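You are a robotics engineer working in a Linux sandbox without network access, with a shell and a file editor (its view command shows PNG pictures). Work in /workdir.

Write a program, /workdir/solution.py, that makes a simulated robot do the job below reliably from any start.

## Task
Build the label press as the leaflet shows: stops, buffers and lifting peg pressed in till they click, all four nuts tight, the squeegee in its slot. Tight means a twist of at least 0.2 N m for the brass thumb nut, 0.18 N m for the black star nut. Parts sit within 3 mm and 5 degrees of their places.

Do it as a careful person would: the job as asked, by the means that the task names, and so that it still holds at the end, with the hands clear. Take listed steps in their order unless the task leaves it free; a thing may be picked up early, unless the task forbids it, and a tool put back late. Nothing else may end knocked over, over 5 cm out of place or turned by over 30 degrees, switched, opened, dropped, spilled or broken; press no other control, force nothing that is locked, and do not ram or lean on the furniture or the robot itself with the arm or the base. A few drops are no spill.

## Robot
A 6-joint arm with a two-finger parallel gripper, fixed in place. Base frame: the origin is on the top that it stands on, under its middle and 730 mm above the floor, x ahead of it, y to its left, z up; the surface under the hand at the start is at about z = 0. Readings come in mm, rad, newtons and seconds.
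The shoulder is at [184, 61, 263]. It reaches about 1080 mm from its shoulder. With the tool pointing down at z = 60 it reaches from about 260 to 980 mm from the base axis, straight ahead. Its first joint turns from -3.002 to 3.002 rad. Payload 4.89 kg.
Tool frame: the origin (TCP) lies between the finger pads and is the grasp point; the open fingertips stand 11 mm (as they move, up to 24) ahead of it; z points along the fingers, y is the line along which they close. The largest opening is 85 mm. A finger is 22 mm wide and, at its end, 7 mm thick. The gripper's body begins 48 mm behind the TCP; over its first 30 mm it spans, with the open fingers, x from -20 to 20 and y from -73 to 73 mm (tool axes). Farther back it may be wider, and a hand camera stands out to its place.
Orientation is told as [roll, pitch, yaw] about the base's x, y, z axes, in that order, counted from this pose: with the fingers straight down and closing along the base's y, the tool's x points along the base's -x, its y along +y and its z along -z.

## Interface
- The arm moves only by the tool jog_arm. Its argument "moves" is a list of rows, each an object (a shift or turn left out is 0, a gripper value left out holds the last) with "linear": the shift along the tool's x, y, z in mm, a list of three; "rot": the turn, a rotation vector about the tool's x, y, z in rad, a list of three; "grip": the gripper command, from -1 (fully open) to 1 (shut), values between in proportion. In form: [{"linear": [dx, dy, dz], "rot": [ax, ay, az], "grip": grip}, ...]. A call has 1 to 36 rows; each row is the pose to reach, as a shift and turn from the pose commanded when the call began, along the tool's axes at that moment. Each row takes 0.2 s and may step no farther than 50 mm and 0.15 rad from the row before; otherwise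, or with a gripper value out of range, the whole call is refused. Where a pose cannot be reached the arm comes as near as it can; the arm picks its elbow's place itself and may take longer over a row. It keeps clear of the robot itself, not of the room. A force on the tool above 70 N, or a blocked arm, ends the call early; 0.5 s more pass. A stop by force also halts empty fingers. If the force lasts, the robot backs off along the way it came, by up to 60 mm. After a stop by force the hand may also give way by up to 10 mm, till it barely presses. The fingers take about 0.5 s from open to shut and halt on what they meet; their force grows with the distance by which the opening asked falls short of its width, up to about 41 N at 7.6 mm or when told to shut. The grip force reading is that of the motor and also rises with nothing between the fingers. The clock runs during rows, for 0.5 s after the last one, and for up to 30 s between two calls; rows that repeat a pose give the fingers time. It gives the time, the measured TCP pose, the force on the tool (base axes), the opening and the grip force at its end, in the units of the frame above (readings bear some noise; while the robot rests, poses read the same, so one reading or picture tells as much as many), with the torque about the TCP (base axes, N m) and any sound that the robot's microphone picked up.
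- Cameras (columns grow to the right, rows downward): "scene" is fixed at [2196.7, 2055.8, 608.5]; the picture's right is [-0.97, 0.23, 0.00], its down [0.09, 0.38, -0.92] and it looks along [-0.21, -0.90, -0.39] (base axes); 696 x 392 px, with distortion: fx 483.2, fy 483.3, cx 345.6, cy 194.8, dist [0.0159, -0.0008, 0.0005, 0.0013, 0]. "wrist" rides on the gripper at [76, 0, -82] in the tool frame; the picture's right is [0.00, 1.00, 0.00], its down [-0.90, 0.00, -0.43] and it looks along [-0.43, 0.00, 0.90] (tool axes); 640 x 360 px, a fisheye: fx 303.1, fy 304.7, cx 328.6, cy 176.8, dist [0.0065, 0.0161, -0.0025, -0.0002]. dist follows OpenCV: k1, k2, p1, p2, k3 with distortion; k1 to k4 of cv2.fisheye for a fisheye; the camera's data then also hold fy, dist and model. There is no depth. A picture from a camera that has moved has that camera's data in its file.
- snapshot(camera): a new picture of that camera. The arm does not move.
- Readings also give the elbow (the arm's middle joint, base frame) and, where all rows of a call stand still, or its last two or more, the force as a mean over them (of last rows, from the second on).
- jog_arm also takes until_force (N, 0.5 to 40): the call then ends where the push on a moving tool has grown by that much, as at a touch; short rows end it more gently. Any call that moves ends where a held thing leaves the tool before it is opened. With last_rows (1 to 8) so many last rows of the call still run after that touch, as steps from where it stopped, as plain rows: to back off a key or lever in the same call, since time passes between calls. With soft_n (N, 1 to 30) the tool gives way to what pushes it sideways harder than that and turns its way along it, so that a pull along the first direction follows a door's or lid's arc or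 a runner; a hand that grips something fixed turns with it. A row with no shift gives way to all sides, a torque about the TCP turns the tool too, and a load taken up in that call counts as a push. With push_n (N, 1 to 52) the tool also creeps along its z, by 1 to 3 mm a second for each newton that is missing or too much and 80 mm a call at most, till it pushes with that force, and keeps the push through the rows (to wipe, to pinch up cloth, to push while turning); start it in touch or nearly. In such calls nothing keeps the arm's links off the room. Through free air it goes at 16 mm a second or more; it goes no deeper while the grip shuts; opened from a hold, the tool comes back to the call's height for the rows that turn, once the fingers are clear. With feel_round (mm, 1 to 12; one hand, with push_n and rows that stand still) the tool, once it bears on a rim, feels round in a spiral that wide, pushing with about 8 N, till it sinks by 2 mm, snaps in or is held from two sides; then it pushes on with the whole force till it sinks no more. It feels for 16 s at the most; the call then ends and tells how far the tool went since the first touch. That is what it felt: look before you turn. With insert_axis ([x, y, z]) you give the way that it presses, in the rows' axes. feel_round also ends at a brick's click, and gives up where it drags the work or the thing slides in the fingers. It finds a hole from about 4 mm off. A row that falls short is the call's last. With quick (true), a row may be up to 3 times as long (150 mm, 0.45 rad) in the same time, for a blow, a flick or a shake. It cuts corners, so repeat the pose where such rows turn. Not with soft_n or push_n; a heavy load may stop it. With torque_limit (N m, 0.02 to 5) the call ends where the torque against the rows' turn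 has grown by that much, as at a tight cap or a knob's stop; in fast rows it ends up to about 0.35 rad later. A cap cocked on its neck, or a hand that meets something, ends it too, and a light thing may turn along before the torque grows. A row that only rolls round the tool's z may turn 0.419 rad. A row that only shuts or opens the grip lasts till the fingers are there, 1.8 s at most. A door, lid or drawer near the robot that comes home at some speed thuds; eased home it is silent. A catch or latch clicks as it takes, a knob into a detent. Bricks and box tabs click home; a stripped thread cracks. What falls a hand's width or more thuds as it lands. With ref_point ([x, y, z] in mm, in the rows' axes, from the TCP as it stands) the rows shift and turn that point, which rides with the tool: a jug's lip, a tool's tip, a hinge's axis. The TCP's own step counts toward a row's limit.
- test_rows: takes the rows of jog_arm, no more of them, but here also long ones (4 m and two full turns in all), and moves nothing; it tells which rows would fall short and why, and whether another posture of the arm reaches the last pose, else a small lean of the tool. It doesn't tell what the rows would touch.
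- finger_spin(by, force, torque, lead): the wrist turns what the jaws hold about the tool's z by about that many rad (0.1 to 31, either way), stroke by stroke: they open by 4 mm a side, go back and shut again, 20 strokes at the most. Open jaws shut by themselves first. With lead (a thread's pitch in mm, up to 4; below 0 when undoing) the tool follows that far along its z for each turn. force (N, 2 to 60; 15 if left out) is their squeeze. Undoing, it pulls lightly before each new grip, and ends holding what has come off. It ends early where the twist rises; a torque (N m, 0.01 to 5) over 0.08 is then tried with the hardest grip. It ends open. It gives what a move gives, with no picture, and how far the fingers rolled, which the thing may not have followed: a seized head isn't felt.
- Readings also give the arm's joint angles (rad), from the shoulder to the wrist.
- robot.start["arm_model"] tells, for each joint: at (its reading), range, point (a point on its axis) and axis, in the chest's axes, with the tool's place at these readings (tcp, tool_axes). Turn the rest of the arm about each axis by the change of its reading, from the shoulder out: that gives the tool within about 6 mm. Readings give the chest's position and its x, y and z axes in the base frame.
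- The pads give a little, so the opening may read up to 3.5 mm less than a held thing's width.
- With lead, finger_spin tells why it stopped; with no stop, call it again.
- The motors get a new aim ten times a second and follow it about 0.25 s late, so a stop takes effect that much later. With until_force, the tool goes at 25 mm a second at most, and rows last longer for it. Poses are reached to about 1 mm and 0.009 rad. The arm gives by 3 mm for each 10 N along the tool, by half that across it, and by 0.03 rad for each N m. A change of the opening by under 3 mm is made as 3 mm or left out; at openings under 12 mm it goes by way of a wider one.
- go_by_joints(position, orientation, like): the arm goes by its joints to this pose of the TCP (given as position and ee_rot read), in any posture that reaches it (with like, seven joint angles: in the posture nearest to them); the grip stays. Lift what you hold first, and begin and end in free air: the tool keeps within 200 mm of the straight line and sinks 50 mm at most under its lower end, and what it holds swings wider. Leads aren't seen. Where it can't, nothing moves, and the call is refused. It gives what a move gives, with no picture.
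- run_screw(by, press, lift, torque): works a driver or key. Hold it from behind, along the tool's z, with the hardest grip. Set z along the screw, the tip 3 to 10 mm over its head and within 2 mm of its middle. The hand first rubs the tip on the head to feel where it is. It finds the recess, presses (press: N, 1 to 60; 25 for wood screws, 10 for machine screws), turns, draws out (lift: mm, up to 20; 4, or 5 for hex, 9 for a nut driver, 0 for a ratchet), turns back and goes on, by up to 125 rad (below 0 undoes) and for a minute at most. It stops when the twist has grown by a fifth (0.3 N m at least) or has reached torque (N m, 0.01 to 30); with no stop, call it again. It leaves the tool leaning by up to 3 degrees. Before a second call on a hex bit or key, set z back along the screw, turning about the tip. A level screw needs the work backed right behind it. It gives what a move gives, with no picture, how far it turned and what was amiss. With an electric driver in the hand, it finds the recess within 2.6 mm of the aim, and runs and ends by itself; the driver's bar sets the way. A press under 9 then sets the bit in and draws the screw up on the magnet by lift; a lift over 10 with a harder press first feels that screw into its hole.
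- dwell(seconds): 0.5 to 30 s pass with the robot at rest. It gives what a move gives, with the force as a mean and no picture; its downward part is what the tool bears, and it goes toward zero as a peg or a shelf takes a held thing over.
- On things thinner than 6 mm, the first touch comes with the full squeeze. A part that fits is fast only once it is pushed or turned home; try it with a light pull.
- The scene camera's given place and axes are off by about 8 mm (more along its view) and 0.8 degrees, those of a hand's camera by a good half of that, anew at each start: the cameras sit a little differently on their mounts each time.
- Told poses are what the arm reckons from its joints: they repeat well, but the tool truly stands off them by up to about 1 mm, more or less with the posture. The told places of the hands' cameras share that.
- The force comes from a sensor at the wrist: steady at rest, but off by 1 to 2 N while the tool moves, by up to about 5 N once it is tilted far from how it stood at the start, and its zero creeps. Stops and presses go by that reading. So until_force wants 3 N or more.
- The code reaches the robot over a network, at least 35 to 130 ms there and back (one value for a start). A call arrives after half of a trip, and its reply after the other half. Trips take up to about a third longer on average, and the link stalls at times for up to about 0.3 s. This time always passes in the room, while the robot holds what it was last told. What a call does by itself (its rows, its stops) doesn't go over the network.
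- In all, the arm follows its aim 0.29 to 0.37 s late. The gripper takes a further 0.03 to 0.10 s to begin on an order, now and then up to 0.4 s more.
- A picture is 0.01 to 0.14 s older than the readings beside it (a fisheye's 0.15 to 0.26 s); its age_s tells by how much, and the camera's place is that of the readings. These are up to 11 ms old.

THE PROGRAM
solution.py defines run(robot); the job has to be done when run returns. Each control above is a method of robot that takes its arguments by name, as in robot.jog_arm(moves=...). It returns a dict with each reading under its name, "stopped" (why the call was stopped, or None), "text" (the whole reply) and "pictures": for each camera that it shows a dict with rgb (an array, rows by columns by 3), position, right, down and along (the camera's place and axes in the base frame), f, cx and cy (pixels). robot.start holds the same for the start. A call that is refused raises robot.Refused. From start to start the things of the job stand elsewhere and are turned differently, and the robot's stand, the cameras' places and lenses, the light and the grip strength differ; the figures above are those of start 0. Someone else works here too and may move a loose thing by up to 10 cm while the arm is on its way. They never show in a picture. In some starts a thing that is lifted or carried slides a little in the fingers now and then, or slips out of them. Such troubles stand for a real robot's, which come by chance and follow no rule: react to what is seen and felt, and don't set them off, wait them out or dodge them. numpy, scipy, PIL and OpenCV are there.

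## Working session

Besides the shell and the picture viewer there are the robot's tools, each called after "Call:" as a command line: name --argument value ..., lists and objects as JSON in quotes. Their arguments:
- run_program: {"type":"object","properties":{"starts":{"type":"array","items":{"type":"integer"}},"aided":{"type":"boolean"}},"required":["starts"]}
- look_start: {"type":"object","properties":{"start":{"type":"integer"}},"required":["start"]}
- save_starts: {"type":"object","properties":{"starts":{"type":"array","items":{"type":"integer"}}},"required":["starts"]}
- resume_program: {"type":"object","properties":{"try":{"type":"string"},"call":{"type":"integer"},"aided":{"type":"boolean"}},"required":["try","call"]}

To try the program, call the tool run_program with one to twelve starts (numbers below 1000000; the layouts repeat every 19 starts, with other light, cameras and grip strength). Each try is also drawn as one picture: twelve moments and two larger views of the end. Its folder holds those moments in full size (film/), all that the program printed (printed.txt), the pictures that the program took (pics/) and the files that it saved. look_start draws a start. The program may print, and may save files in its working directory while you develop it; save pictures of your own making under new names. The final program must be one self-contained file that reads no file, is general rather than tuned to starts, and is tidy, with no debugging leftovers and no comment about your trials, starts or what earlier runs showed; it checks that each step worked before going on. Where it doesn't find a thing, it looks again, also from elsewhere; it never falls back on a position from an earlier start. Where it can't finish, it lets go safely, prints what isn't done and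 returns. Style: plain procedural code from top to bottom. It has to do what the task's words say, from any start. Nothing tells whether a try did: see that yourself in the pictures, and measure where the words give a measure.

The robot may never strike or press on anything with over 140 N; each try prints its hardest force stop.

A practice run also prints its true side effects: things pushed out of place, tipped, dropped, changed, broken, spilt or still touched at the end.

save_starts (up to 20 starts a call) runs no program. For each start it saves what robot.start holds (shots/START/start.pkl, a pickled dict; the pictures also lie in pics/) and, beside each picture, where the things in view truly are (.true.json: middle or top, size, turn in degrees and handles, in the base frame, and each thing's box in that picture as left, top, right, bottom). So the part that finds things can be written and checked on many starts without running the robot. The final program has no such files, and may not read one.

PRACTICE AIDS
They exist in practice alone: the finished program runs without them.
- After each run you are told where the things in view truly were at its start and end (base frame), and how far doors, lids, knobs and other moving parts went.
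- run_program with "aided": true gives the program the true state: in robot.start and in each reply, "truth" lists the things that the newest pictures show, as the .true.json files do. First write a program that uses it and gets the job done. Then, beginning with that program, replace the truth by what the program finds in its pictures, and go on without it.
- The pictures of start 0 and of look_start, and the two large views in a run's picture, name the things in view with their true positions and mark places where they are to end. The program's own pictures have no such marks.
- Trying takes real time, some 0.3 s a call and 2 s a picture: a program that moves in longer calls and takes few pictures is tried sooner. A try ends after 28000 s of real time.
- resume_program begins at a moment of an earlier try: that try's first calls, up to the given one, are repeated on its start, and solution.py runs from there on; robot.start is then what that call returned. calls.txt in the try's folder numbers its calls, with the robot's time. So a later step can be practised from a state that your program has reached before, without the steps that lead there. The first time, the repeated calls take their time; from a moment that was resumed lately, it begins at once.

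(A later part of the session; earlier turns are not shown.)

```bash
cd /workdir; cat src/c_eye.py src/d_find.py
```

```text
from b_kinds import *
# ---------------------------------------------------------------- camera

MOUNT = pose((76.5, 0, -82.5), (0, -0.4467, 0)) @ flat(0, 0, 0, np.pi / 2)


def make_view(picture, tool_pose, gap):
    told = np.eye(4)
    told[:3, :3] = Rotation.from_matrix(np.c_[picture['right'], picture['down'], picture['along']]).as_matrix()
    told[:3, 3] = picture['position']
    return {'rgb': picture['rgb'].astype(np.float32), 'told': told, 'tool': tool_pose,
            'fingers': moved(finger_shape(gap) + HAND_BODY[:1], tool_pose),
            'lens': (picture['f'], picture['fy'], picture['cx'], picture['cy'], picture['dist'])}


def camera(view):
    return view['told'] @ state['mount_error']


def bend(k, angle):
    square = angle * angle
    return 1 + square * (k[0] + square * (k[1] + square * (k[2] + square * k[3])))


def to_pixels(view, q):
    """The pixels of points given in the camera's frame."""
    fx, fy, cx, cy, k = view['lens']
    r = np.hypot(q[..., 0], q[..., 1]) + 1e-9
    angle = np.arctan2(r, q[..., 2])
    scale = angle * bend(k, angle) / r
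    return np.stack([fx * scale * q[..., 0] + cx, fy * scale * q[..., 1] + cy], -1)


def project(view, points):
    return to_pixels(view, apply(inv(camera(view)), points))


def sight_lines(view, pixels):
    fx, fy, cx, cy, k = view['lens']
    x, y = (pixels[..., 0] - cx) / fx, (pixels[..., 1] - cy) / fy
    angle = r = np.hypot(x, y) + 1e-9
    for _ in range(6):
        angle = r / bend(k, angle)
    return np.stack([np.sin(angle) * x / r, np.sin(angle) * y / r, np.cos(angle)], -1) @ camera(view)[:3, :3].T


def on_level(view, pixels, z):
    """The points at height z that these pixels show."""
    eye, lines = camera(view)[:3, 3], sight_lines(view, np.asarray(pixels, float))
    return eye + lines * (z - eye[2]) / np.minimum(lines[..., 2:], -1e-3)


def sample(image, pixels, how=cv2.INTER_LINEAR):
    return cv2.remap(image, pixels.astype(np.float32), None, how, borderMode=cv2.BORDER_REPLICATE)


def in_picture(view, pixels):
    rows, columns = view['rgb'].shape[:2]
    u, v = pixels[..., 0], pixels[..., 1]
    return (u > 4) & (u < columns - 5) & (v > 4) & (v < rows - 5) & (size(pixels - view['lens'][2:4]) < 320)


# ---------------------------------------------------------------- measuring by edges

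def solid_edges(solid, eye, pitch):
    """Points along a solid's edges, each with the edge's direction and the normals of the two faces at it."""
    sort, place, half = solid
    eye = apply(inv(place), eye)

    def along(length):
        count = int(np.clip(2 * length / pitch, 2, 40))
        return (2 * np.arange(1, count + 1) / (count + 1) - 1) * length

    rows = []
    if sort == 'box':
        for a, b, c in ((X, Y, Z), (Y, Z, X), (Z, X, Y)):
            t, i, j = grid(along(half @ a), (-1, 1), (-1, 1)).T[..., None]
            rows.append((t * a + (i * b + j * c) * half, a + 0 * t, i * b, j * c))
    else:
        count = int(np.clip(2 * np.pi * half[0] / pitch, 20, 48))
        angle, end = grid(np.arange(count) * 2 * np.pi / count, (-1, 1)).T[..., None]
        out = np.cos(angle) * X + np.sin(angle) * Y
        rows.append(((out + end * Z) * half, np.cross(Z, out), end * Z, out if sort == 'rod' else end * Z))
        if sort == 'rod' and size(eye[:2]) > 2 * half[0]:
            toward, cosine = unit(eye * (1, 1, 0)), half[0] / size(eye[:2])
            t, side = grid(along(half[2]), (-1, 1)).T[..., None]
            out = cosine * toward + side * np.sqrt(1 - cosine ** 2) * np.cross(Z, toward)
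            rows.append((out * half + t * Z, Z + 0 * t, out + 0.2 * toward, out - 0.2 * toward))
    points, ways, first, second = (np.concatenate(column) for column in zip(*rows))
    toward = unit(eye - points)
    faces = np.sort([(first * toward).sum(1), (second * toward).sum(1)], 0)
    keep = (faces[1] > 0) & ((faces[0] < 0) | (faces[0] > 0.08))
    return apply(place, points[keep]), ways[keep] @ place[:3, :3].T


def visible_edges(view, shape, T, others=()):
    """The points on a shape's edges that a view shows, their pixels, the edges' normals there, and their worth."""
    eye = camera(view)[:3, 3]
    shape = moved(shape, T)
    rows = [solid_edges(solid, eye, size(eye - T[:3, 3]) / 90) for solid in shape]
    points, ways = (np.concatenate(column) for column in zip(*rows))
    owner = np.repeat(np.arange(len(shape)), [len(row[0]) for row in rows])
    pixels = project(view, points)
    steps = project(view, points + 0.5 * ways) - pixels
    keep = in_picture(view, pixels) & (size(steps) > 0.12)
    points, pixels, steps, owner = points[keep], pixels[keep], steps[keep], owner[keep]
    is_hole = np.array([solid[0] == 'hole' for solid in shape])
    toward = unit(eye - points)
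    covers = blocked(shape, points + 1.5 * toward * is_hole[owner, None], eye, 0.3)
    covers[owner, np.arange(len(owner))] = False
    keep = ~covers[~is_hole].any(0) & ~blocked(view['fingers'], points, eye, 1.2).any(0)
    if others:
        keep &= ~blocked(solids(others), points + 2.5 * toward, eye, 0.6).any(0)
    worth = 1 / np.sqrt(np.bincount(owner[keep]) + 10)[owner[keep]]
    return apply(inv(T), points[keep]), pixels[keep], unit(steps[keep, ::-1] * (1, -1)), worth


def find_edges(view, pixels, normals, reach):
    """For each pixel, the offset along its normal to the likeliest edge, and that edge's strength."""
    steps = np.arange(-reach - 2, reach + 2.01, 0.5)
    across = normals[:, None, ::-1] * (1, -1)
    line = pixels[:, None] + steps[:, None] * normals[:, None]
    profile = sum(sample(view['rgb'], line + side * across, cv2.INTER_CUBIC) for side in (-1, 0, 1)) / 3
    slope = size(profile[:, 3:] + profile[:, 2:-1] - profile[:, 1:-2] - profile[:, :-3]) / 2
    steps = steps[1:-4] + 0.75
    left, middle, right = slope[:, :-2], slope[:, 1:-1], slope[:, 2:]
    score = np.where((middle >= left) & (middle > right), np.sqrt(middle) * np.exp(-(steps / reach) ** 2), 0)
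    at = np.arange(len(score)), score.argmax(1)
    between = 0.5 * (left[at] - right[at]) / np.minimum(left[at] - 2 * middle[at] + right[at], -1e-6)
    return steps[at[1]] + 0.5 * np.clip(between, -1, 1), np.where(score[at] > 0, middle[at], 0)


def fit(views, shape, T, slack, others=(), reaches=(4, 2.5, 1.5), axes=np.eye(3), calibrate=False):
    """Move a shape till its edges lie on those in the views; gives its pose and the share of edges found.

    The slack tells how far it may shift along and turn about each of the axes. With calibrate, the camera's seat
    on its mount is corrected too."""
    first, to_axes = T, np.eye(12)
    to_axes[:3, :3] = to_axes[3:6, 3:6] = axes.T @ T[:3, :3]
    stiffness = to_axes.T / np.square(np.r_[slack, [10] * 3 + [0.015] * 3 if calibrate else [1e-6] * 6]) @ to_axes
    for reach in reaches:
        rows, misses, worths, total = [], [], [], 0
        for view in views:
            points, pixels, normals, worth = visible_edges(view, shape, T, others)
            if len(points) == 0:
                continue
            miss, strength = find_edges(view, pixels, normals, reach)
            seen = inv(camera(view)) @ T
            q = apply(seen, points)
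            pull = np.stack([((to_pixels(view, q + 0.01 * e) - pixels) * normals).sum(1) * 100 for e in (X, Y, Z)], 1)
            own = pull @ seen[:3, :3]
            rows.append(np.c_[own, np.cross(points, own), -pull, -np.cross(q, pull)][strength > 7])
            misses.append(miss[strength > 7])
            worths.append(worth[strength > 7])
            total += worth.sum()
        if total < 2.5:
            return first, 0.0
        J, miss = np.concatenate(rows), np.concatenate(misses)
        gone = inv(first) @ T
        gone, step = np.r_[gone[:3, 3], turn_of(gone), np.zeros(6)], np.zeros(12)
        for width in (0.8, 0.6, 0.45, 0.3, 0.25, 0.25):
            weighted = J.T / (1 + ((miss - J @ step) / (width * reach)) ** 2) ** 2
            step = np.linalg.solve(weighted @ J + stiffness, weighted @ miss - stiffness @ gone)
        T = T @ pose(step[:3], step[3:6])
        if calibrate:
            state['mount_error'] = state['mount_error'] @ pose(step[6:9], step[9:])
    return T, float(np.concatenate(worths) @ (np.abs(miss - J @ step) < 0.8) / total)
from c_eye import *
# ---------------------------------------------------------------- finding by colour

# For each colour: its hue and the spread of that in degrees, and the saturations at which it begins and ends.
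HUES = {'red': (-2, 13, 0.42, 2), 'orange': (21, 12, 0.53, 2), 'tan': (26, 9, 0.45, 0.66), 'brown': (25, 22, 0.18, 0.5),
        'yellow': (52, 18, 0.25, 4), 'green': (158, 35, 0.13, 2), 'blue': (220, 22, 0.33, 2),
        'purple': (270, 30, 0.2, 2), 'coloured': (0, 400, 0.1, 2)}
LEVEL = np.array([20, 20, 0.01, 1e-4, 1e-4, 0.2])
FREE = np.array([6, 6, 6, 0.15, 0.15, 0.15])
SURE = 0.32


def ramp(value, zero, one):
    return np.clip((value - zero) / (one - zero), 0, 1)


def balance_white(views):
    """Take the table top, which fills most of an overview, as grey."""
    rgb = np.concatenate([view['rgb'][:200:4, ::4].reshape(-1, 3) for view in views])
    rgb = rgb[(np.ptp(rgb, axis=1) < 0.22 * rgb.max(1)) & (rgb.min(1) > 50) & (rgb.max(1) < 235)]
    state['white'] = np.median(rgb / rgb.mean(1, keepdims=True), 0)


def likeness(view, colour):
    """For each pixel, from 0 to 1, how much it is of a colour."""
    if 'hsv' not in view:
        rgb = cv2.GaussianBlur(view['rgb'], (0, 0), 0.7) / state['white'] / np.median(view['rgb'])
        view['hsv'] = cv2.split(cv2.cvtColor(rgb.astype(np.float32), cv2.COLOR_RGB2HSV))
    if colour not in view:
        hue, saturation, value = view['hsv']
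        if colour == 'dark':
            view[colour] = ramp(value, 1.05, 0.7) * ramp(saturation * (value + 0.15), 0.17, 0.09)
        elif colour == 'light':
            view[colour] = ramp(value, 0.4, 2.0) * ramp(saturation, 0.28, 0.16)
        else:
            centre, spread, least, most = HUES[colour]
            if colour == 'yellow':
                saturation = saturation * (1 + 2 * ramp(value, 1.8, 2.3))  # Brass turns pale where it gleams.
            view[colour] = ramp(np.abs((hue - centre + 180) % 360 - 180), spread, 0.6 * spread)
            view[colour] *= ramp(np.minimum(saturation - least, most - saturation), -0.05, 0.05)
            if colour == 'tan':
                view[colour] *= ramp(value, 0.3, 0.9)
    return view[colour]


def blank(image, view, shape, margin):
    """Clear the pixels of an image at which a view shows a shape."""
    for solid in solids(shape):
        outline = cv2.convexHull(project(view, hull(solid)).astype(np.int32))
        cv2.fillConvexPoly(image, outline, 0)
        cv2.polylines(image, [outline], True, 0, margin)


def seen_at(view, points):
    """The pixels of points, and for each a weight that is high where the view is free, near and steep."""
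    if 'free' not in view:
        rows, columns = view['rgb'].shape[:2]
        view['free'] = in_picture(view, grid(range(rows), range(columns))[:, ::-1]).reshape(rows, -1).astype(np.float32)
        blank(view['free'], view, view['fingers'], 9)
    pixels, lines = project(view, points).astype(np.float32), camera(view)[:3, 3] - points
    return pixels, sample(view['free'], pixels) * lines[..., 2] ** 4 / (lines * lines).sum(-1) ** 3 * 1e6


def colour_at(views, sights, colour):
    total = sum(sample(likeness(view, colour), pixels) * weight for view, (pixels, weight) in zip(views, sights))
    return (total / (sum(weight for _, weight in sights) + 1e-3)).astype(np.float32)


def marks(kind):
    return MARKS.get(kind) or (PARTS[kind][1], solids(SHAPES[kind]), [s for s in SHAPES[kind] if s[0] == 'hole'])


def outline_from_above(kind, rest, pitch):
    """A pattern that is positive where a thing shows its colour and negative round it, and the height of that top."""
    _, marked, bare = marks(kind)
    marked, bare = moved(marked, rest), [solid for solid in moved(bare, rest) if abs(solid[1][2, 2]) > 0.7]
    rim = max(4.0, 3 * pitch)
    count = int((size(corners(marked)[:, :2]).max() + rim) / pitch) + 1
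    steps = (np.arange(-3 * count - 1, 3 * count + 2)) * pitch / 3
    points = grid(steps, steps, [-100])
    inside = blocked(marked, points, 1e5 * Z).any(0)
    if bare:
        inside &= ~blocked(bare, points, 1e5 * Z).any(0)
    inside = inside.reshape(len(steps), -1)
    around = ~inside & (cv2.distanceTransform(np.uint8(~inside), cv2.DIST_L2, 3) * pitch / 3 < rim)
    pattern = cv2.resize(np.float32(inside / inside.mean() - around / around.mean()), None, None, 1 / 3, 1 / 3, cv2.INTER_AREA)
    z = hull(marked[0])[:, 2]
    return pattern / pattern.size, z[z >= z.mean() - 0.1].mean()


def guesses(views, kind, centre, reach, levels, count, known, plans):
    """The poses round a point at which the colours best suit a kind of thing, each with its contrast."""
    span = size(corners(marks(kind)[1])[:, :2]).max()
    pitch = 1.5 if span < 70 else 2.5 if span < 120 else 5.0
    xs, ys = (np.arange(-r, r + 1, pitch) + c for c, r in zip(centre, np.add(reach, 0.0)))
    found = []

    def clear(plan, points):
        cv2.fillConvexPoly(plan, cv2.convexHull(np.int32((points[:, 1::-1] - (ys[0], xs[0])) / pitch + 0.5)), 0)

    for rest in rests(kind):
        pattern, top = outline_from_above(kind, rest, pitch)
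        turns = 1 if kind in ROUND and abs(rest[2, 2]) > 0.9 else int(np.clip(span / pitch / 2, 4, 16)) * 4
        half = np.abs(pattern - pattern[::-1, ::-1]).sum() < 0.05 and turns > 1
        yaws = np.arange(turns // 2 if half else turns) * 2 * np.pi / turns
        peak, choice = np.zeros((len(xs), len(ys))), np.zeros((len(xs), len(ys), 2))
        for level in levels[:2] if kind == 'squeegee' else levels:
            key = pitch, round((level + top) / 4) * 4
            if key not in plans:
                plans[key] = [seen_at(view, grid(xs, ys, key[1:]).reshape(len(xs), -1, 3)) for view in views]
            plan = colour_at(views, plans[key], marks(kind)[0])
            for points in map(hull, solids(known)):
                if points[:, 2].min() - 4 < level + top < points[:, 2].max() + 3:
                    clear(plan, points)
            for yaw in yaws if plan.max() > 0.25 else ():
                turn = cv2.getRotationMatrix2D(((len(pattern) - 1) / 2,) * 2, np.degrees(yaw), 1)
                contrast = cv2.filter2D(plan, -1, cv2.warpAffine(pattern, turn, pattern.shape))
                choice[contrast > peak] = level, yaw
                peak = np.maximum(peak, contrast)
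        peak[peak < cv2.dilate(peak, np.ones((7, 7)))] = 0
        for _ in range(count):
            i, j = np.unravel_index(peak.argmax(), peak.shape)
            if peak[i, j] < 0.15:
                break
            level, yaw = choice[i, j]
            T = flat(xs[i], ys[j], level, yaw) @ rest
            points = corners(moved(SHAPES[kind], T))
            pivot = points.min(0) + points.max(0)
            one_sided = kind in PEGS + ('screen', 'hinge bar') and turns > 1 or kind not in PARTS
            found += [(U, peak[i, j]) for U in (T, flat(*pivot[:2], 0, np.pi) @ T)[:1 + one_sided]]
            clear(peak, points)
    return found


def find_fixture(views, kind, centre, reach, others=()):
    """The base or one of the boards, as a thing with a pose and a score."""
    found, plans = [], {}
    for left_out in ((), others) if others else ((),):
        for T, contrast in guesses(views, kind, centre, reach, (0,), 3, left_out, plans):
            for quarter in (0, np.pi / 2):
                U, share = fit(views, SHAPES[kind], T @ flat(0, 0, 0, quarter), LEVEL, others, (14, 9, 6, 4, 2.5, 2))
                found.append({'kind': kind, 'pose': U, 'score': share * min(contrast / 0.3, 1)})
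    return max(found, key=lambda thing: thing['score'], default={'score': 0})


def find_leaflet(views):
    """The leaflet, by its three rows of five drawings."""
    columns = np.arange(-160, 161, 80)
    drawn = grid([0], np.r_[columns - 20, columns + 20], (40, 127, 215))
    blank = np.r_[grid([0], columns - 14, (3, 168, 257, 285)), grid([0], (-206, 206), (40, 127, 215))]
    places = grid(np.arange(60, 400, 7), np.arange(-800, 0, 9), np.arange(-0.5, 0.5, 0.05))
    scores = []
    for part in np.array_split(places, 8):
        x, y, z = apply(LEAFLET_LEAN, np.r_[drawn, blank]).T
        cos, sin = np.cos(part[:, 2:]), np.sin(part[:, 2:])
        points = np.stack([part[:, :1] + cos * x - sin * y, part[:, 1:2] + sin * x + cos * y, z + 0 * cos], -1)
        sights = [seen_at(view, points) for view in views]
        coloured, light = colour_at(views, sights, 'coloured'), colour_at(views, sights, 'light')
        scores.append(coloured[:, :len(drawn)].mean(1) + (light - coloured)[:, len(drawn):].mean(1))
    x, y, yaw = places[np.concatenate(scores).argmax()]
    T, share = fit(views, SHAPES['leaflet'], flat(x, y, 0, yaw), LEVEL, reaches=(10, 6, 4, 2.5))
    return {'kind': 'leaflet', 'pose': T, 'score': share}


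def find_table(views, fixtures):
    """The pose of the table top, by its edges; the base and the boards stand in a row along its middle."""
    offsets = {'base': 0, 'fittings board': 300, 'screen board': -300}
    spot = np.median([thing['pose'][:2, 3] - (0, offsets[thing['kind']]) for thing in fixtures], 0)
    return fit(views, TABLE, flat(*spot, 0), (30, 30, 0.01, 1e-4, 1e-4, 0.01), shape_of(*fixtures), (20, 14, 9, 6, 4, 2.5))[0]


def on_table(point, margin=0.0):
    return 'table' not in state or distances(moved(TABLE, state['table']), np.array([[*point[:2], -12.5]])).min() < -min(margin, 12)


def heights(shape, points):
    """The height of the highest surface of a shape, or of the table, over each point."""
    shape = solids(shape)
    if not shape:
        return np.zeros(len(points))
    tops = np.array([hull(solid)[:, 2].max() for solid in shape])
    return (blocked(shape, points * (1, 1, 0), points.mean(0) + 1e5 * Z) * tops[:, None]).max(0)


def judge(views, kind, T, slack, others, reaches=(4, 2.5, 1.5), axes=np.eye(3)):
    """Fit a part to the views, and score it by its edges and by the step in colour across its outline."""
    T, share = fit(views, SHAPES[kind], T, slack, others, reaches, axes)
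    colour, marked, _ = marks(kind)
    values, inside = [np.zeros(2)], [np.array([True, False])]
    for view in views:
        _, pixels, normals, _ = visible_edges(view, marked, T, others)
        if len(pixels):
            probes, eye = np.r_[pixels + 2.5 * normals, pixels - 2.5 * normals], camera(view)[:3, 3]
            values.append(sample(likeness(view, colour), probes[None])[0])
            inside.append(blocked(moved(marked, T), eye + 2000 * sight_lines(view, probes), eye).any(0))
    values, inside = np.concatenate(values), np.concatenate(inside)
    contrast = max(values[inside].mean() - values[~inside].mean(), 0)
    return {'kind': kind, 'pose': T, 'score': share * np.sqrt(contrast), 'share': share, 'contrast': contrast}


def best(things):
    return max(things, key=lambda thing: thing['score'])


def nearest_views(views, point, count=4):
    weights = [seen_at(view, point[None, None])[1].item() for view in views]
    return [views[i] for i in np.argsort(weights)[::-1][:count] if weights[i] > 0]


def inside_of(kind, T):
    """Points spread through a part, from its middle out; a peg's shank is left out."""
    ends = corners(SHAPES[kind])
    return np.linspace(middle({'kind': kind, 'pose': T}), apply(T, ends[ends[:, 2] >= 0]), 9)[:-1].reshape(-1, 3)


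def overlaps(thing, shape):
    return np.mean(distances(shape, inside_of(thing['kind'], thing['pose'])).min(0) < 0) > 0.12


def weigh_up(views, kind, T, known):
    """Fit a part as resting squarely on each surface under it, and then as propped up at a slant."""
    points = inside_of(kind, T)
    views, others = nearest_views(views, points[0]), near(known, points[0], 160)
    reaches, slides = ((10, 7, 5, 3, 2, 1.5), (0, -8, 8)) if kind == 'squeegee' else ((5, 3, 2, 1.5), (0,))
    starts = [shifted(T, (*slide * T[:2, 0], level - bottom(kind, T)))
              for level in np.unique(heights(others, points).round())[:4] for slide in slides]
    found = max((judge(views, kind, start, LEVEL, others, reaches) for start in starts),
                key=lambda thing: thing['score'] - overlaps(thing, others) - 0.002 * thing['pose'][2, 3])
    if kind not in ROUND + ('squeegee',) or abs(T[2, 2]) < 0.9:
        slanted = judge(views, kind, found['pose'], FREE, others, (7, 5, 4, 3, 2, 1.5) if kind == 'strip' else (3, 2, 1.5))
        if slanted['score'] > found['score'] + 0.06:
            found = dict(slanted, score=slanted['score'] - 0.06)
    is_usual = T[2, 2] > 0.9 or kind in PEGS and T[2, 2] > -0.9
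    return dict(found, score=found['score'] * (1 if is_usual else 0.85))


def find_parts(views, wanted, centre, reach, known):
    """The loose parts round a point, other than the known things; wanted tells how many of each kind are sought."""
    tops = heights(shape_of(*known), grid(*(np.arange(c - r, c + r, 12) for c, r in zip(centre, reach)), [0]))
    levels, taken, plans = np.unique(np.round(tops[tops < 50] / 9)) * 9, [], {}
    state['all'] = []  # dev
    for colour in ('purple', 'orange', 'blue', 'red', 'yellow', 'dark', 'light', 'tan'):
        kinds = [kind for kind in wanted if wanted[kind] > 0 and PARTS[kind][1] == colour]
        shape, count = shape_of(*known, *taken), sum(wanted[kind] for kind in kinds) + 3
        alike = [thing for thing in known + taken if thing['kind'] in PARTS and PARTS[thing['kind']][1] in (colour, 'orange')]
        for view in views if kinds else ():
            blank(likeness(view, colour), view, shape_of(*alike), 3)
        found = [weigh_up(views, kind, T, shape) for kind in kinds
                 for T, _ in guesses(views, kind, centre, reach, levels, count, shape, plans)]
        state['all'] += found  # dev
        for thing in sorted(found, key=lambda thing: -thing['score']):
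            left = wanted[thing['kind']] - sum(other['kind'] == thing['kind'] for other in taken)
            if thing['score'] > SURE and left and on_table(middle(thing)) and not overlaps(thing, shape_of(*known, *taken)):
                taken.append(thing)
    return taken
```

```bash
cd /workdir; cat src/e_arm.py src/f_move.py src/g_world.py src/z_dev.py
```

```text
from d_find import *
# ---------------------------------------------------------------- arm

DOWN = np.diag([-1.0, 1, -1, 1])
FOOT = np.array([60.0, 0, 263])


class Mishap(Exception):
    """A step went otherwise than planned."""


def arm_at(T):
    """For tool poses: whether the arm reaches each, its last joint's angle there, and points along its links."""
    along = T[..., :3, 2]
    wrist3 = T[..., :3, 3] - 242 * along
    level = (wrist3 - FOOT) * (1, 1, 0)
    sine = np.minimum(134 / size(level), 0.99)[..., None]
    out = np.sqrt(1 - sine ** 2) * unit(level) - sine * np.cross(Z, unit(level))
    side = np.cross(Z, out)
    link = unit(np.cross(along, side))
    wrist2 = wrist3 - 100 * link
    wrist1 = wrist2 - 127 * side
    far, high = dot(wrist1 - FOOT, out), wrist1[..., 2] - FOOT[2]
    span = np.hypot(far, high)
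    roll = np.arctan2(dot(np.cross(-link, T[..., :3, 0]), along), dot(-link, T[..., :3, 0]))
    rise = np.arctan2(high, far) + np.arccos(np.clip((425 ** 2 + span ** 2 - 392 ** 2) / (2 * 425 * span), -1, 1))
    elbow = FOOT + 7 * side + 425 * (np.cos(rise)[..., None] * out + np.sin(rise)[..., None] * Z)
    forearm = np.linspace(elbow, wrist1, 12, axis=-2)
    wrist = [np.linspace(*ends, 5, axis=-2) for ends in ((wrist1 - 20 * side, wrist2), (wrist2, wrist3 + 10 * link),
                                                         (wrist3, wrist3 + 100 * along))]
    camera_gap = size(forearm - (T[..., :3, :] @ (96, 0, -110, 1))[..., None, :]).min(-1)
    reached = ((size(level) > 200) & (span > 165) & (span < 790) & (far > np.where(high < -35, 290, 20))
               & (np.abs(roll) < 2.85) & (dot(along, side) > -0.73) & (camera_gap > 72) & (elbow[..., 0] > -85))
    return reached, roll, np.concatenate([forearm[..., 4:, :], *wrist], -2)


def hand_pose(position, yaw, lean=0.0):
    """The tool with its fingers down, turned by yaw and leaning about the line along which they close."""
    return flat(*position, yaw) @ pose(turn=(0, lean, 0)) @ DOWN


def tool():
    reading = state['reading']
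    return pose(reading['position'], Rotation.from_euler('xyz', reading['ee_rot']).as_rotvec()) @ DOWN


def call(control, **arguments):
    """Use one of the robot's controls; tells why it was stopped, or None."""
    state['reading'] = getattr(state['robot'], control)(**arguments)
    state['calls'] = state.get('calls', 0) + 1  # dev
    if state['reading']['stopped']: note('   stopped', control, state['reading']['stopped'], state['reading']['position'], state['reading']['contact_force'])  # dev
    state['clicked'] = state.get('clicked') or 'snap' in state['reading']['text']
    return state['reading']['stopped']


def lean_and_yaw(T):
    """Split a tool's orientation into a lean, as a level rotation vector, and a yaw within the wrist's range."""
    lean, expected = swing(-Z, T[:3, 2]), np.arctan2(T[1, 3], T[0, 3] - FOOT[0]) - 0.3 - arm_at(T)[1]
    return lean, expected + wrap(yaw_of(pose(turn=-lean) @ T @ DOWN) - expected)


def path(stations, pace):
    """Poses along straight lines through the stations, at most pace apart."""
    poses = stations[:1]
    for start, end in zip(stations, stations[1:]):
        (lean0, yaw0), (lean1, yaw1) = lean_and_yaw(start), lean_and_yaw(end)
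        shift, turn = end[:3, 3] - start[:3, 3], np.hypot(size(lean1 - lean0), yaw1 - yaw0)
        count = int(np.ceil(max(size(shift) / pace, turn / 0.135, 1)))
        poses += [pose(start[:3, 3] + t * shift, lean0 + t * (lean1 - lean0)) @ flat(0, 0, 0, yaw0 + t * (yaw1 - yaw0)) @ DOWN
                  for t in np.arange(1, count + 1) / count]
    return poses


def go(*targets, pace=45.0, rest=2, **options):
    """Move through the targets in straight lines; tells why the move was stopped, or None."""
    poses = path([tool(), *targets], pace)
    poses += poses[-1:] * rest
    for first in range(0, len(poses) - 1, 36):
        moves = [inv(poses[first]) @ T for T in poses[first + 1:first + 37]]
        if call('jog_arm', moves=[{'linear': M[:3, 3].tolist(), 'rot': turn_of(M).tolist()} for M in moves], **options):
            return state['reading']['stopped']
    return None


def set_gap(gap):
    call('jog_arm', moves=[{'grip': float(np.clip(1 - gap / 42.5, -1, 1))}] * 2)
    return state['reading']['finger_gap']


def look():
    picture = state['robot'].snapshot(camera='wrist')['pictures']['wrist']
    state['calls'], state['pics'] = state.get('calls', 0) + 1, state.get('pics', 0) + 1  # dev
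    return make_view(picture, tool(), state['reading']['finger_gap'])


def aimed(eye, point, yaw):
    """The tool's pose that puts the camera at eye, with a point in the middle of what the fingers leave of its view."""
    T = pose(turn=swing(-Z, unit(point - eye))) @ hand_pose((0, 0, 0), yaw, 0.3)
    return shifted(T, eye - apply(T, MOUNT[:3, 3]))
from e_arm import *
# ---------------------------------------------------------------- moving clear of things

CRUISE = 78.0
LINK = 40.0
HAND_OUTLINE = skin(HAND_BODY + finger_shape(85)[:2], 45)
OUTLOOK = np.array([450.0, -420, 480])


def things(*kinds):
    return [thing for thing in state['things'] if thing['kind'] in kinds]


def scenery(*but):
    """The shapes of all that is known on the table, but for some things."""
    return shape_of(*(thing for thing in state['things'] if not any(thing is other for other in but)))


def room(points):
    """For sets of points, how near each set comes to the leaflet, its stand, or the wall at the table's end."""
    stand = moved([box(-3, 0, -210, 210, 0, 297)], LEAFLET_LEAN) + [box(-200, -133, -210, 210, 0, 265)]
    shape = [solid for leaflet in things('leaflet') for solid in moved(stand, leaflet['pose'])]
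    if 'table' in state:
        shape += moved([box(-1000, 1000, -1500, -620, 0, 1500)], state['table'])
    return distances(shape, points.reshape(-1, 3)).min(0).reshape(points.shape[:-1]).min(-1, initial=1e3)


def is_free(T, load=()):
    """Whether the arm reaches T with the hand, what it carries and its own links well clear of the leaflet and the wall."""
    reached, _, links = arm_at(T)
    points = apply(T, np.r_[HAND_OUTLINE, np.reshape(load, (-1, 3))])
    return reached and room(points) > 12 and room(links) > LINK + 10 and links[:, 2].min() > CRUISE + LINK


def raised(T, load=(), height=CRUISE):
    """The pose straight above T at which the hand and its load clear a height."""
    points = apply(T, np.r_[corners(HAND_BODY + finger_shape(0) + finger_shape(85)), np.reshape(load, (-1, 3))])
    return shifted(T, max(height - points[:, 2].min(), 0) * Z)


def route(start, target, load=()):
    """The stations of a way up from start, across, and down to the target, or None."""
    for height in CRUISE + np.array([0, 25, 55, 100, 160, 230]):
        first, last = raised(start, load, height), raised(target, load, height)
        yaw = (lean_and_yaw(first)[1] + lean_and_yaw(last)[1]) / 2
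        outside = raised(hand_pose((530, (first[1, 3] + last[1, 3]) / 2, 0), yaw), load, height)
        for stations in ([first, last], [first, outside, last]):
            way = [raised(T, load, height) for T in path(stations, 40)]
            if all(is_free(T, load) for T in way[1:]):
                return way + [target]
    return None


def travel(target, load=()):
    stations = route(tool(), target, load)
    if stations is None:
        raise Mishap('there is no free way')
    if size(tool()[:3, 3] - stations[0][:3, 3]) > 3 and go(stations[0], pace=20, rest=0):
        raise Mishap('the hand was stopped as it rose')
    last_leg = size(target[:3, 3] - stations[-2][:3, 3]) > 3
    if go(*stations[1:-1], rest=0 if last_leg else 2) or last_leg and go(target, pace=15):
        raise Mishap('the hand was stopped on its way')
    if size(tool()[:3, 3] - target[:3, 3]) > 5:
        raise Mishap('the arm fell short')


def look_from(eye, point, yaw=None, load=()):
    """A view of a point from eye, or from nearer the middle of the table if need be, with the least turn of the hand."""
    eye, point = np.array(eye, float), np.array(point, float)
    yaw = lean_and_yaw(tool())[1] if yaw is None else yaw
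    for inward in (0, 0.12, 0.25, 0.4, 0.6, 0.8):
        for turn in sorted(np.arange(-6, 6) * np.pi / 6, key=abs):
            T = aimed(eye + inward * (OUTLOOK - eye), point, yaw + turn)
            if is_free(T, load) and raised(T, load)[2, 3] == T[2, 3] and route(tool(), T, load):
                travel(T, load)
                return look()
    raise Mishap('no place to look from')
from f_move import *
# ---------------------------------------------------------------- looking round

BENCH = np.array([430.0, -400]), np.array([330.0, 600])
LARGE = ('hinge bar', 'screen', 'strip', 'squeegee')
SMALL = tuple(kind for kind in PARTS if kind not in LARGE)


def loose(*kinds):
    return [thing for thing in things(*kinds) if not thing.get('built')]


def press_so_far():
    return [thing for thing in state['things'] if thing.get('built')]


def forget(gone):
    state['things'] = [thing for thing in state['things'] if not any(thing is other for other in gone)]


def look_over(centre, reach, height, yaw=0.0):
    """Views that show each point of an area from two places or more."""
    rows, columns = np.maximum(np.round(2 * np.array(reach) / height / (0.62, 0.8)), (1, 2))
    views = []
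    for i in np.arange(1, 2 * rows, 2) / rows - 1:
        for j in (np.arange(1, 2 * columns, 2) / columns - 1)[::-1 if len(views) // columns % 2 else 1]:
            x = centre[0] + i * reach[0]
            eye = x, centre[1] + j * max(reach[1], 110), height
            views.append(look_from(eye, (x, centre[1] + 0.7 * j * reach[1], 20), yaw))
    return views


def renew_parts(views, centre, reach, kinds):
    """Replace what is known of the loose parts in an area by what the views show; gives the parts found."""
    forget([thing for thing in loose(*kinds) if all(np.abs(middle(thing)[:2] - centre) < np.subtract(reach, 12))])
    wanted = {kind: PARTS[kind][0] - len(things(kind)) for kind in kinds}
    found = find_parts(views, wanted, centre, reach, state['things'])
    state['things'] += found
    return found


def renew_board(views, name, centre, reach):
    known = things(name)
    forget(known)
    board = best(known + [find_fixture(views, name, centre, reach, scenery())])
    if board['score'] > 0.35:
        state['things'].append(board)


def refit(views, group, reaches=(6, 4, 2.5, 1.5)):
    """Correct the poses of things that stand as one on the table; tells whether they are where they were."""
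    T, others = group[0]['pose'], [thing for thing in state['things'] if thing['kind'] != group[0]['kind'] and not thing.get('built')]
    found, share = fit(views, moved(shape_of(*group), inv(T)), flat(*T[:2, 3], 0, yaw_of(T)), (4, 4, 0.4, 0.002, 0.002, 0.03),
                       near(shape_of(*others), T[:3, 3], 250), reaches)
    note('   refit', group[0]['kind'], (inv(T) @ found)[:3, 3], turn_of(inv(T) @ found) * 1000, share)  # dev
    if share > 0.4:
        for thing in group:
            thing['pose'] = found @ inv(T) @ thing['pose']
    return share > 0.4


def check_fixture(group):
    """Look where the press or a board stands, and find it again if it has been moved."""
    first = group[0]
    views = look_over(first['pose'][:2, 3], (150, 150), 330)
    if refit(views, group):
        return
    found, was = find_fixture(views, first['kind'], first['pose'][:2, 3], (320, 320)), first['pose']
    trial = [dict(thing, pose=found['pose'] @ inv(was) @ thing['pose']) for thing in group if found['score']]
    if trial and refit(views, trial):
        for thing, seen in zip(group, trial):
            thing['pose'] = seen['pose']


def search(kind, spot, views=()):
    """Look for the parts of a kind round a spot and then farther and farther out, till none is missing."""
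    kinds = [other for other in PARTS if PARTS[other][1] == PARTS[kind][1]]
    span = span_of(kind)
    tiles = sorted(apply(state['table'], grid((-120, 90), np.arange(-480, 481, 240), [0]))[:, :2], key=lambda tile: size(tile - spot[:2]))
    for centre, reach in [(spot[:2], span + 45), (spot[:2], span + 150)] + [(tile, span + 140) for tile in tiles]:
        views = views or look_over(centre, (reach, reach), np.clip(2.3 * reach, 175, 250 + 0.6 * span))
        found, views = renew_parts(views, centre, (reach, reach), kinds), ()
        note('   search', kind, centre, reach, [describe(thing) for thing in found])  # dev
        if len(things(kind)) == PARTS[kind][0]:
            return


def find_base(views):
    """Find the base, and calibrate the camera on it from all round."""
    base = find_fixture(views, 'base', *BENCH)
    if base['score'] < 0.2:
        base = find_fixture(look_over(*BENCH, 400), 'base', *BENCH)
    if base['score'] < 0.2:
        raise Mishap('the base is not to be seen')
    centre = base['pose'][:3, 3]
    stands = ((0, 0, 260, 0), (90, 0, 270, 0), (0, -90, 260, -1.6), (0, 70, 280, -1.6), (-50, 0, 300, -3),
              (90, 0, 260, -3), (0, 60, 280, 1.2))
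    close = [look_from(centre + stand[:3], centre, stand[3]) for stand in stands]
    T, share = fit(views + close, SHAPES['base'], base['pose'], LEVEL, reaches=(14, 10, 7, 5, 3, 2, 1.5), calibrate=True)
    note('base', T[:3, 3], yaw_of(T), share, state['mount_error'][:3, 3], turn_of(state['mount_error']) * 1000)  # dev
    state['record'] += close  # dev
    if share < 0.5:
        raise Mishap('the base could not be measured')
    return dict(base, pose=T, built=True)


def survey():
    """Find the leaflet, the base, the two boards and the parts on them."""
    go(shifted(tool(), (390 - tool()[2, 3]) * Z), rest=0)
    overview = []
    for eye, point in [((400, y, 480), (400, y, 0)) for y in (-750, -420, -90)] + [((480, -420, 480), (200, -420, 60))]:
        go(aimed(np.array(eye, float), np.array(point, float), 0))
        overview.append(look())
    state['record'] = list(overview)  # dev
    balance_white(overview)
    state['things'] = [find_leaflet(overview)]
    state['things'] = [find_base(overview), find_leaflet(overview)]
    renew_parts(overview, *BENCH, ['screen'])
    for name in ('fittings board', 'screen board'):
        renew_board(overview, name, *BENCH)
    state['table'] = find_table(overview, things('base', 'fittings board', 'screen board'))
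    for name, kinds, offset, reach, height in (('fittings board', SMALL, 300, (195, 185), 240),
                                               ('screen board', LARGE, -300, (250, 280), 270)):
        centre = apply(state['table'], (0, offset, 0))[:2]
        views = look_over(centre, reach, height)
        state['record'] += views  # dev
        renew_board(views, name, centre, (280, 280))
        renew_parts(views, centre, np.add(reach, 20), kinds)
    for kind in PARTS:
        if len(things(kind)) < PARTS[kind][0]:
            search(kind, apply(state['table'], (0, 300 if kind in SMALL else -300, 0)))
    for thing in state['things']: note(describe(thing))  # dev
import builtins, pickle, time
np.set_printoptions(precision=2, suppress=True, linewidth=200)
T0 = time.time()
def note(*a):
    a = [round(float(x), 2) if isinstance(x, (float, np.floating)) else x for x in a]
    builtins.print(f"[{time.time()-T0:4.0f}s c{state.get('calls',0)} p{state.get('pics',0)}]", *a, file=open('log.txt', 'a') if 'robot' in state else None)
def describe(t):
    T = t['pose']
    return f"{t['kind']} {middle(t).round(1)} yaw {np.degrees(yaw_of(T)):.0f} tilt {np.degrees(np.arccos(np.clip(T[2,2],-1,1))):.0f} score {t['score']:.2f} sh {t.get('share',0):.2f}"
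def slim(V): return [dict({k: v[k] for k in ('told', 'tool', 'fingers', 'lens')}, rgb=v['rgb'].astype(np.uint8)) for v in V]
def fat(V): return [dict(v, rgb=v['rgb'].astype(np.float32)) for v in V]
def save(step):
    pickle.dump({k: state[k] for k in ('things', 'mount_error', 'white', 'table', 'calls', 'pics')}, open(f'state_{step}.pkl', 'wb'))
```

```bash
cd /workdir; cat src/h_plan.py; cat dev/mk.py dev/lg.sh dev/w.py dev/pics.py
```

```text
from g_world import *
# ---------------------------------------------------------------- choosing a grip

OPENING = 7
TOPPLING = pose((0, 0, 8.3), (0, 0.97, 0))  # The strip, let go so, falls from its edge onto its face.
MAP_CORNER, MAP_SIZE = np.array([0, -1200]), np.array([900, 1600])

# Where the fingers may take hold of each part: a solid, and the axis along which they close on it.
HANDLES = {
    **{kind: [(SHAPES[kind][0], Y)] for kind in NUTS},
    **{kind: [(SHAPES[kind][0], Y), (SHAPES[kind][-1], Y), (box(-3, 3, -3, 3, *length), Z)]
       for kind, length in zip(PEGS, ((-8.7, 11), (-8.7, 12.7), (-9.5, 23.7)))},
    'shim': [(SHAPES['shim'][0], axis) for axis in (X, Y)],
    'keeper': [(SHAPES['keeper'][0], axis) for axis in (X, Y, Z)],
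    'block': [(box(-33, 33, -13, 13, 0, 14.8), axis) for axis in (X, Y)],
    'hinge bar': [(box(-9.7, 9.7, -85, 85, 8, 19.7), X)],
    'screen': list(zip(SHAPES['screen'][1:5], (Y, Y, X, X))),
    'strip': [(SHAPES['strip'][0], axis) for axis in (X, Z)],
    'squeegee': [(SHAPES['squeegee'][0], Y), (box(-44.4, 44.4, -7.2, 7.2, 0, 58), Z)],
}


def symmetries(kind):
    """The turns that leave a part as it was."""
    if kind in ROUND:
        return [flat(0, 0, 0, k * np.pi / 12) for k in range(24)]
    axes = (Z, X, Y) if kind in ('shim', 'keeper', 'strip') else (Z,) if kind in ('block', 'squeegee') else ()
    return [np.eye(4)] + [pose(turn=np.pi * axis) for axis in axes]


@functools.lru_cache(None)
def hand_points(width):
    """Points on the fingers' ends, on their links and on the hand's body, as the hand opens from a grip."""
    fingers = moved(finger_shape(width + OPENING), pose((0, 0, fingertip(width) - fingertip(width + OPENING))))
    ends = [(sort, place @ pose(-np.sign(place[1, 3]) * Y), half + Y) for sort, place, half in fingers[:2]]
    ends = skin(ends, 3.7)
    is_low = ends[:, 2] > fingertip(width) - 20
    return ends[is_low], np.r_[ends[~is_low][::4], skin(fingers[2:], 9)], skin(HAND_BODY, 16)


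@functools.lru_cache(None)
def grips(kind):
    """The ways to grip a part: the tool's poses in its frame, the widths between the pads, and what each costs."""
    found = []
    for (sort, place, half), across in HANDLES[kind]:
        width, (a, b) = 2 * half @ across, [axis for axis in (X, Y, Z) if axis @ across == 0]
        if sort == 'rod':
            face = apply(place, grid([0], [0], np.arange(0.25 - half[2], half[2], 0.5)))
            ideal, angles = min(len(face), 20), np.arange(13)
            slides, depths = (1.3, 2.6, 4, 6, 8, 9.5, 11), (2, 3, 3.7, 4.4, 5.2, 6, 7, 8.5, 10, 12, 14)
        else:
            face = apply(place, grid(*(np.arange(0.5 - h, h) if h else [0] for h in half * (1 - across))))
            ideal, angles = np.minimum(np.sort([2 * half @ a, 2 * half @ b]), (15, 20)).prod(), np.arange(1 if kind in PEGS else 24)
            slides, depths = (4, 8, 13, 22, 35, 48, 60), (4, 5.5, 7, 8.5, 10, 12, 14, 16)
        hand = np.concatenate(hand_points(width))
        for angle, slide in grid(angles * np.pi / 12, np.r_[0, slides, np.negative(slides)]):
            along = np.cos(angle) * b + np.sin(angle) * a
            side = np.cross(across, along)
            under = face[np.abs((face - place[:3, 3]) @ side - slide) < 10]
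            for depth in depths if len(under) else ():
                tip = (under @ along).min() - 0.4 + depth
                touch = under[under @ along < tip]
                G = np.eye(4)
                G[:3, :3] = np.c_[side, across, along]
                G[:3, 3] = place[:3, 3] + slide * side + (tip - fingertip(width) - place[:3, 3] @ along) * along
                if len(touch) < 0.4 * ideal or distances(SHAPES[kind], apply(G, hand)).min() < 1.2:
                    continue
                off_centre = (touch.mean(0) - G[:3, 3]) @ side
                cost = 9 * max(1 - len(touch) / ideal, 0) ** 2 + 0.02 * off_centre ** 2 + 0.04 * size(touch.mean(0)[:2])
                cost += 0.02 * width + 0.5 * abs(np.sin(2 * angle)) + 0.5 * max(5 - depth, 0)
                found += [(G @ flat(0, 0, 0, flip), width, cost) for flip in (0, np.pi)]
    return tuple(np.array(column) for column in zip(*found))


def height_maps(shape):
    """For each of some distances, a map of the highest surface within that distance of each point of the bench."""
    top = np.zeros(MAP_SIZE, np.float32)
    for points in sorted(map(hull, solids(shape)), key=lambda points: points[:, 2].max()):
        outline = cv2.convexHull(np.int32(16 * (points[:, :2] - MAP_CORNER)[:, ::-1]))
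        cv2.fillConvexPoly(top, outline, points[:, 2].max(), shift=4)
    return {r: cv2.dilate(top, cv2.getStructuringElement(cv2.MORPH_ELLIPSE if r < 5 else cv2.MORPH_RECT, (2 * r + 1,) * 2))
            for r in (0, 1, 2, 4, 8, 35)}


def placed(poses, points):
    return np.float32(points) @ np.float32(poses[:, :3, :3]).transpose(0, 2, 1) + np.float32(poses[:, None, :3, 3])


def sunk(points, *maps):
    """For each map and set of points, how far the lowest of the points is under the map's surface."""
    cells = np.clip(np.int32(points[..., :2] - MAP_CORNER + 0.5), 0, MAP_SIZE - 1)
    return [(top[cells[..., 0], cells[..., 1]] - points[..., 2]).max(1) for top in maps]


def crowding(poses, widths, maps, allowance, roll=0.0):
    """What it costs to put the hand at each pose, with the last joint near an angle, and by how much it has to
    stay higher, within an allowance."""
    lean, slant = np.arccos(np.clip(-poses[:, 2, 2], -1, 1)), np.arcsin(np.clip(np.abs(poses[:, 2, 1]), 0, 1))
    cost, lift = np.full(len(poses), np.inf), np.zeros(len(poses))
    for width in np.unique(widths):
        ends, links, body = hand_points(width)
        chosen = np.flatnonzero((lean < 1.15) & (slant < 0.7) & (widths == width))
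        chosen = chosen[sunk(placed(poses[chosen], ends[::7]), maps[1])[0] + 0.9 <= allowance]
        tight, close, clear = sunk(placed(poses[chosen], ends), maps[1], maps[2], maps[4])
        links_tight, links_clear = sunk(placed(poses[chosen], links), maps[4], maps[8])
        need = np.max([tight + 0.9, links_tight + 1.5, sunk(placed(poses[chosen], body), maps[8])[0] + 4, 0 * tight], 0)
        T = poses[chosen]
        T[:, 2, 3] += need
        reached, rolls, arm = arm_at(T)
        spare = np.minimum(room(arm) - LINK, room(placed(T, HAND_OUTLINE)) - 6)
        is_fine = (need <= allowance) & reached & (spare > 2) & (sunk(arm, maps[35])[0] < -LINK - 4)
        cost[chosen] = np.where(is_fine, 0.4 * need + 1.5 * (close > need) + 0.6 * (clear > need) + 0.5 * (links_clear > need)
                                + 0.4 * np.maximum(tight + 2 - need, 0) + 0.06 * (rolls - roll) ** 2
                                + 0.15 * np.maximum(15 - spare, 0), np.inf)
        lift[chosen] = need
    return cost + 1.5 * lean ** 2 + 4 * slant ** 2, lift


def ways_to_hold(part, T, usable, allowance, roll=0.0):
    """For each usable grip, the best of the turns of a part at T that look alike: its cost, the turn, and the lift."""
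    kind, (G, widths, _) = part['kind'], grips(part['kind'])
    maps, turns = height_maps(scenery(part, *things('leaflet'))), np.array(symmetries(kind))
    if kind in ROUND:
        turns = flat(0, 0, 0, np.arctan2(T[2, 1], T[2, 0])) @ turns
    costs, lifts = np.full((len(turns), len(G)), np.inf), np.zeros((len(turns), len(G)))
    for k, turn in enumerate(turns):
        costs[k, usable], lifts[k, usable] = crowding(T @ turn @ G[usable], widths[usable], maps, allowance, roll)
    choice = costs.argmin(0), np.arange(len(G))
    return costs[choice], turns[choice[0]], lifts[choice]


def plan_picks(part):
    return ways_to_hold(part, part['pose'], slice(None), 0.6)


def plan_move(part, picks, place, allowance, to_spin=False):
    """The best of the picks with which to put a part at a place, or None; it may be let go above the place by an
    allowance. A nut that is to be spun has to be held along the tool's axis."""
    G, widths, total = grips(part['kind'])
    total = total + picks[0]
    if to_spin:
        total[(G[:, 2, 2] > -0.999) | (size(G[:, :2, 3]) > 0.1)] = np.inf
    if not np.isfinite(total.min()):
        return None
    costs, turns, lifts = ways_to_hold(part, place, np.isfinite(total), allowance, -0.3 * to_spin)
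    total = total + 1.3 * costs
    for j in np.argsort(total)[:min(np.isfinite(total).sum(), 60):4]:
        pick, load = part['pose'] @ picks[1][j] @ G[j], apply(inv(G[j]), corners(SHAPES[part['kind']]))
        if is_free(raised(pick)) and route(pick, place @ turns[j] @ G[j], load):
            return {'spin': picks[1][j], 'rise': picks[2][j], 'grip': G[j], 'width': widths[j],
                    'place': place, 'turn': turns[j], 'lift': lifts[j], 'cost': total[j]}
    return None


def rack_places(part):
    """The rack's empty holes, those with the most room round them first."""
    others = [middle(thing) for thing in loose(*PARTS) if thing is not part] + [1e3 * Z]
    places = [board['pose'] @ pose((x, y, 21)) for board in things('fittings board') for x, y in RACK_HOLES]
    room = [size(others - T[:3, 3]).min() for T in places]
    return [places[i] for i in np.argsort(room)[::-1] if room[i] > 20]


def flat_places(part):
    """The ways to lay a part on the roomiest spots of the boards."""
    kind, span = part['kind'], span_of(part['kind'])
    top = height_maps(scenery(part, *things('leaflet')))[0][::4, ::4]

    def highest(field, reach):
        return cv2.dilate(field, cv2.getStructuringElement(cv2.MORPH_ELLIPSE, (2 * int(reach / 4) + 1,) * 2))

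    spots = np.c_[grid(*map(range, top.shape)) * 4 + MAP_CORNER, top.ravel()]
    is_flat = (highest(top, span + 14) + highest(-top, span + 14) < 1) & (np.abs(top - 9) < 2)
    cost = sum(highest(top, span + reach) - top for reach in (25, 45, 80)).ravel() + 0.25 * np.abs(spots[:, 0] - 480)
    cost += 0.02 * size(spots - part['pose'][:3, 3]) + 3 * np.maximum(np.abs(size(spots[:, :2] - FOOT[:2]) - 560) - 230, 0)
    cost[~is_flat.ravel()] = np.inf
    ways = sorted(rests(kind)[kind in PEGS:], key=lambda T: -T[2, 2]) if kind != 'strip' else [np.eye(4), TOPPLING]
    for _ in range(3):
        if np.isfinite(cost.min()):
            spot = spots[cost.argmin()]
            cost[size(spots - spot) < 70] = np.inf
            yaws = (1.6, -1.6, 3.1, 0) if kind in ROUND else (1.6, 0, 0.8, -0.8)
            yield from (flat(*spot, yaw) @ rest for rest in ways for yaw in yaws)


def plan_way(part, goal, halts):
    """The first move of a part toward its goal, or None; it may be put down on the way so many times."""
    kind, picks = part['kind'], plan_picks(part)
    plan = plan_move(part, picks, goal, ENTRY[kind][1], kind in NUTS)
    if plan or halts == 0:
        return plan
    for place in (rack_places(part)[:3] if kind in PEGS else []) + [*flat_places(part)] * (halts > (kind in PEGS)):
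        plan = plan_move(part, picks, place, ENTRY[kind][1] if kind in PEGS and place[2, 2] > 0.9 else 1.5)
        if plan:
            was, part['pose'] = part['pose'], place
            onward = kind == 'strip' or plan_way(part, goal, halts - 1)
            part['pose'] = was
            if onward:
                return plan
    return None
"""mk.py RUN STEP [extra.py]: builds a solution that goes on from a step of a run"""
import sys,glob,pickle,subprocess
f=glob.glob(f'/workdir/runs/{sys.argv[1]}*/state_{sys.argv[2]}.pkl')[0]; s=pickle.load(open(f,'rb'))
open('/workdir/dev/tail.py','w').write(f'''
FIRST = {sys.argv[2]}
ALL_STEPS, STEPS = STEPS, STEPS[FIRST:]
_save = save
def save(step): _save(step + FIRST)
def survey():
    state.update(pickle.loads({pickle.dumps(s)!r}))
''')
subprocess.run(['python3','build.py','dev/tail.py']+sys.argv[3:],cwd='/workdir'); print('resume',f.split('/')[-2],'call',s['calls'])
# lg.sh RUN FROM_PATTERN N [grep -v pattern]
f=$(ls -d /workdir/runs/${1}*|head -1)
sed -E -e 's/stopped jog_arm stopped in row [0-9]+: the force on the tool changed by as much as was asked[^[]*/FORCE /' -e 's/np\.float64\((-?[0-9]+\.[0-9])[0-9e-]*\)/\1/g' -e 's/^\[ *[0-9]+s /[/' -e 's/ +/ /g' $f/log.txt | grep -v "${4:-FORCE }" | awk -v p="$2" '$0~p{f=1} f' | head -$3 | cut -c1-200
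import sys,glob; sys.path.insert(0,'/workdir/dev')
import subprocess; subprocess.run('cd /workdir; python3 build.py lib',shell=True) if 'nobuild' not in sys.argv else None
from lib import *
from mont import mont
def load(n,pat='02[0-4]'):
    V,state['mount_error'],state['white'],state['things']=pickle.load(open(sorted(glob.glob(f'/workdir/runs/{pat}_start{n}/survey.pkl'))[-1],'rb')); return fat(V)
def overlay(view,items,scale=3,crop=None,others=(),pad=15):
    im=cv2.resize(np.clip(view['rgb'],0,255).astype(np.uint8)[:,:,::-1],None,fx=scale,fy=scale,interpolation=cv2.INTER_CUBIC).copy()
    allp=[np.zeros((0,2))]
    for shape,T in items:
        p,px,n,_=visible_edges(view,shape,T,others); allp.append(px)
        for q in px: cv2.circle(im,(int(round((q[0]+.5)*scale-.5)),int(round((q[1]+.5)*scale-.5))),1 if scale>2 else 0,(0,255,0),-1)
    if crop:
        a=np.concatenate(allp)
        if len(a)==0: return im[:10,:10]
        x0,y0=np.maximum(a.min(0)-pad,0).astype(int); x1,y1=(a.max(0)+pad).astype(int)
        im=im[y0*scale:y1*scale,x0*scale:x1*scale]
    return im
import json
def run_view(run,p,gap=30):
    f=sorted(glob.glob(f'/workdir/runs/{run}*/pics/*wrist.png'),key=lambda x:int(x.split('/')[-1].split('_')[0]))[p]  # p as in the log: 0 is the start picture
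    pic=json.load(open(f[:-3]+'json')); pic['rgb']=cv2.imread(f)[:,:,::-1]
    v=make_view(pic,np.eye(4),gap); return make_view(pic,v['told']@inv(MOUNT),gap)
def run_state(run,step):
    state.update(pickle.load(open(glob.glob(f'/workdir/runs/{run}*/state_{step}.pkl')[0],'rb')))
def world(n):
    V=load(n); state['mount_error'],state['things']=pickle.load(open(f'/workdir/dev/world_{n}.pkl','rb'))
    state['table']=find_table(V[:4],things('base','fittings board','screen board')); return V
import cv2,glob,sys
sys.path.insert(0,'/workdir/dev')
from mont import mont
# pics.py "[(run,p),...]" cols scale [crop]
ims=[]
for run,p in eval(sys.argv[1]):
    f=sorted(glob.glob(f'/workdir/runs/{run}*/pics/*wrist.png'),key=lambda x:int(x.split('/')[-1].split('_')[0]))
    im=cv2.imread(f[p])
    if len(sys.argv)>4: x0,y0,x1,y1=eval(sys.argv[4]); im=im[y0:y1,x0:x1].copy()
    im=cv2.resize(im,None,fx=float(sys.argv[3]),fy=float(sys.argv[3]),interpolation=cv2.INTER_CUBIC)
    cv2.putText(im,f'{run} {p}',(2,12),0,0.4,(0,255,255),1); ims.append(im)
mont(ims,int(sys.argv[2]),'/workdir/dev/v.png')
```

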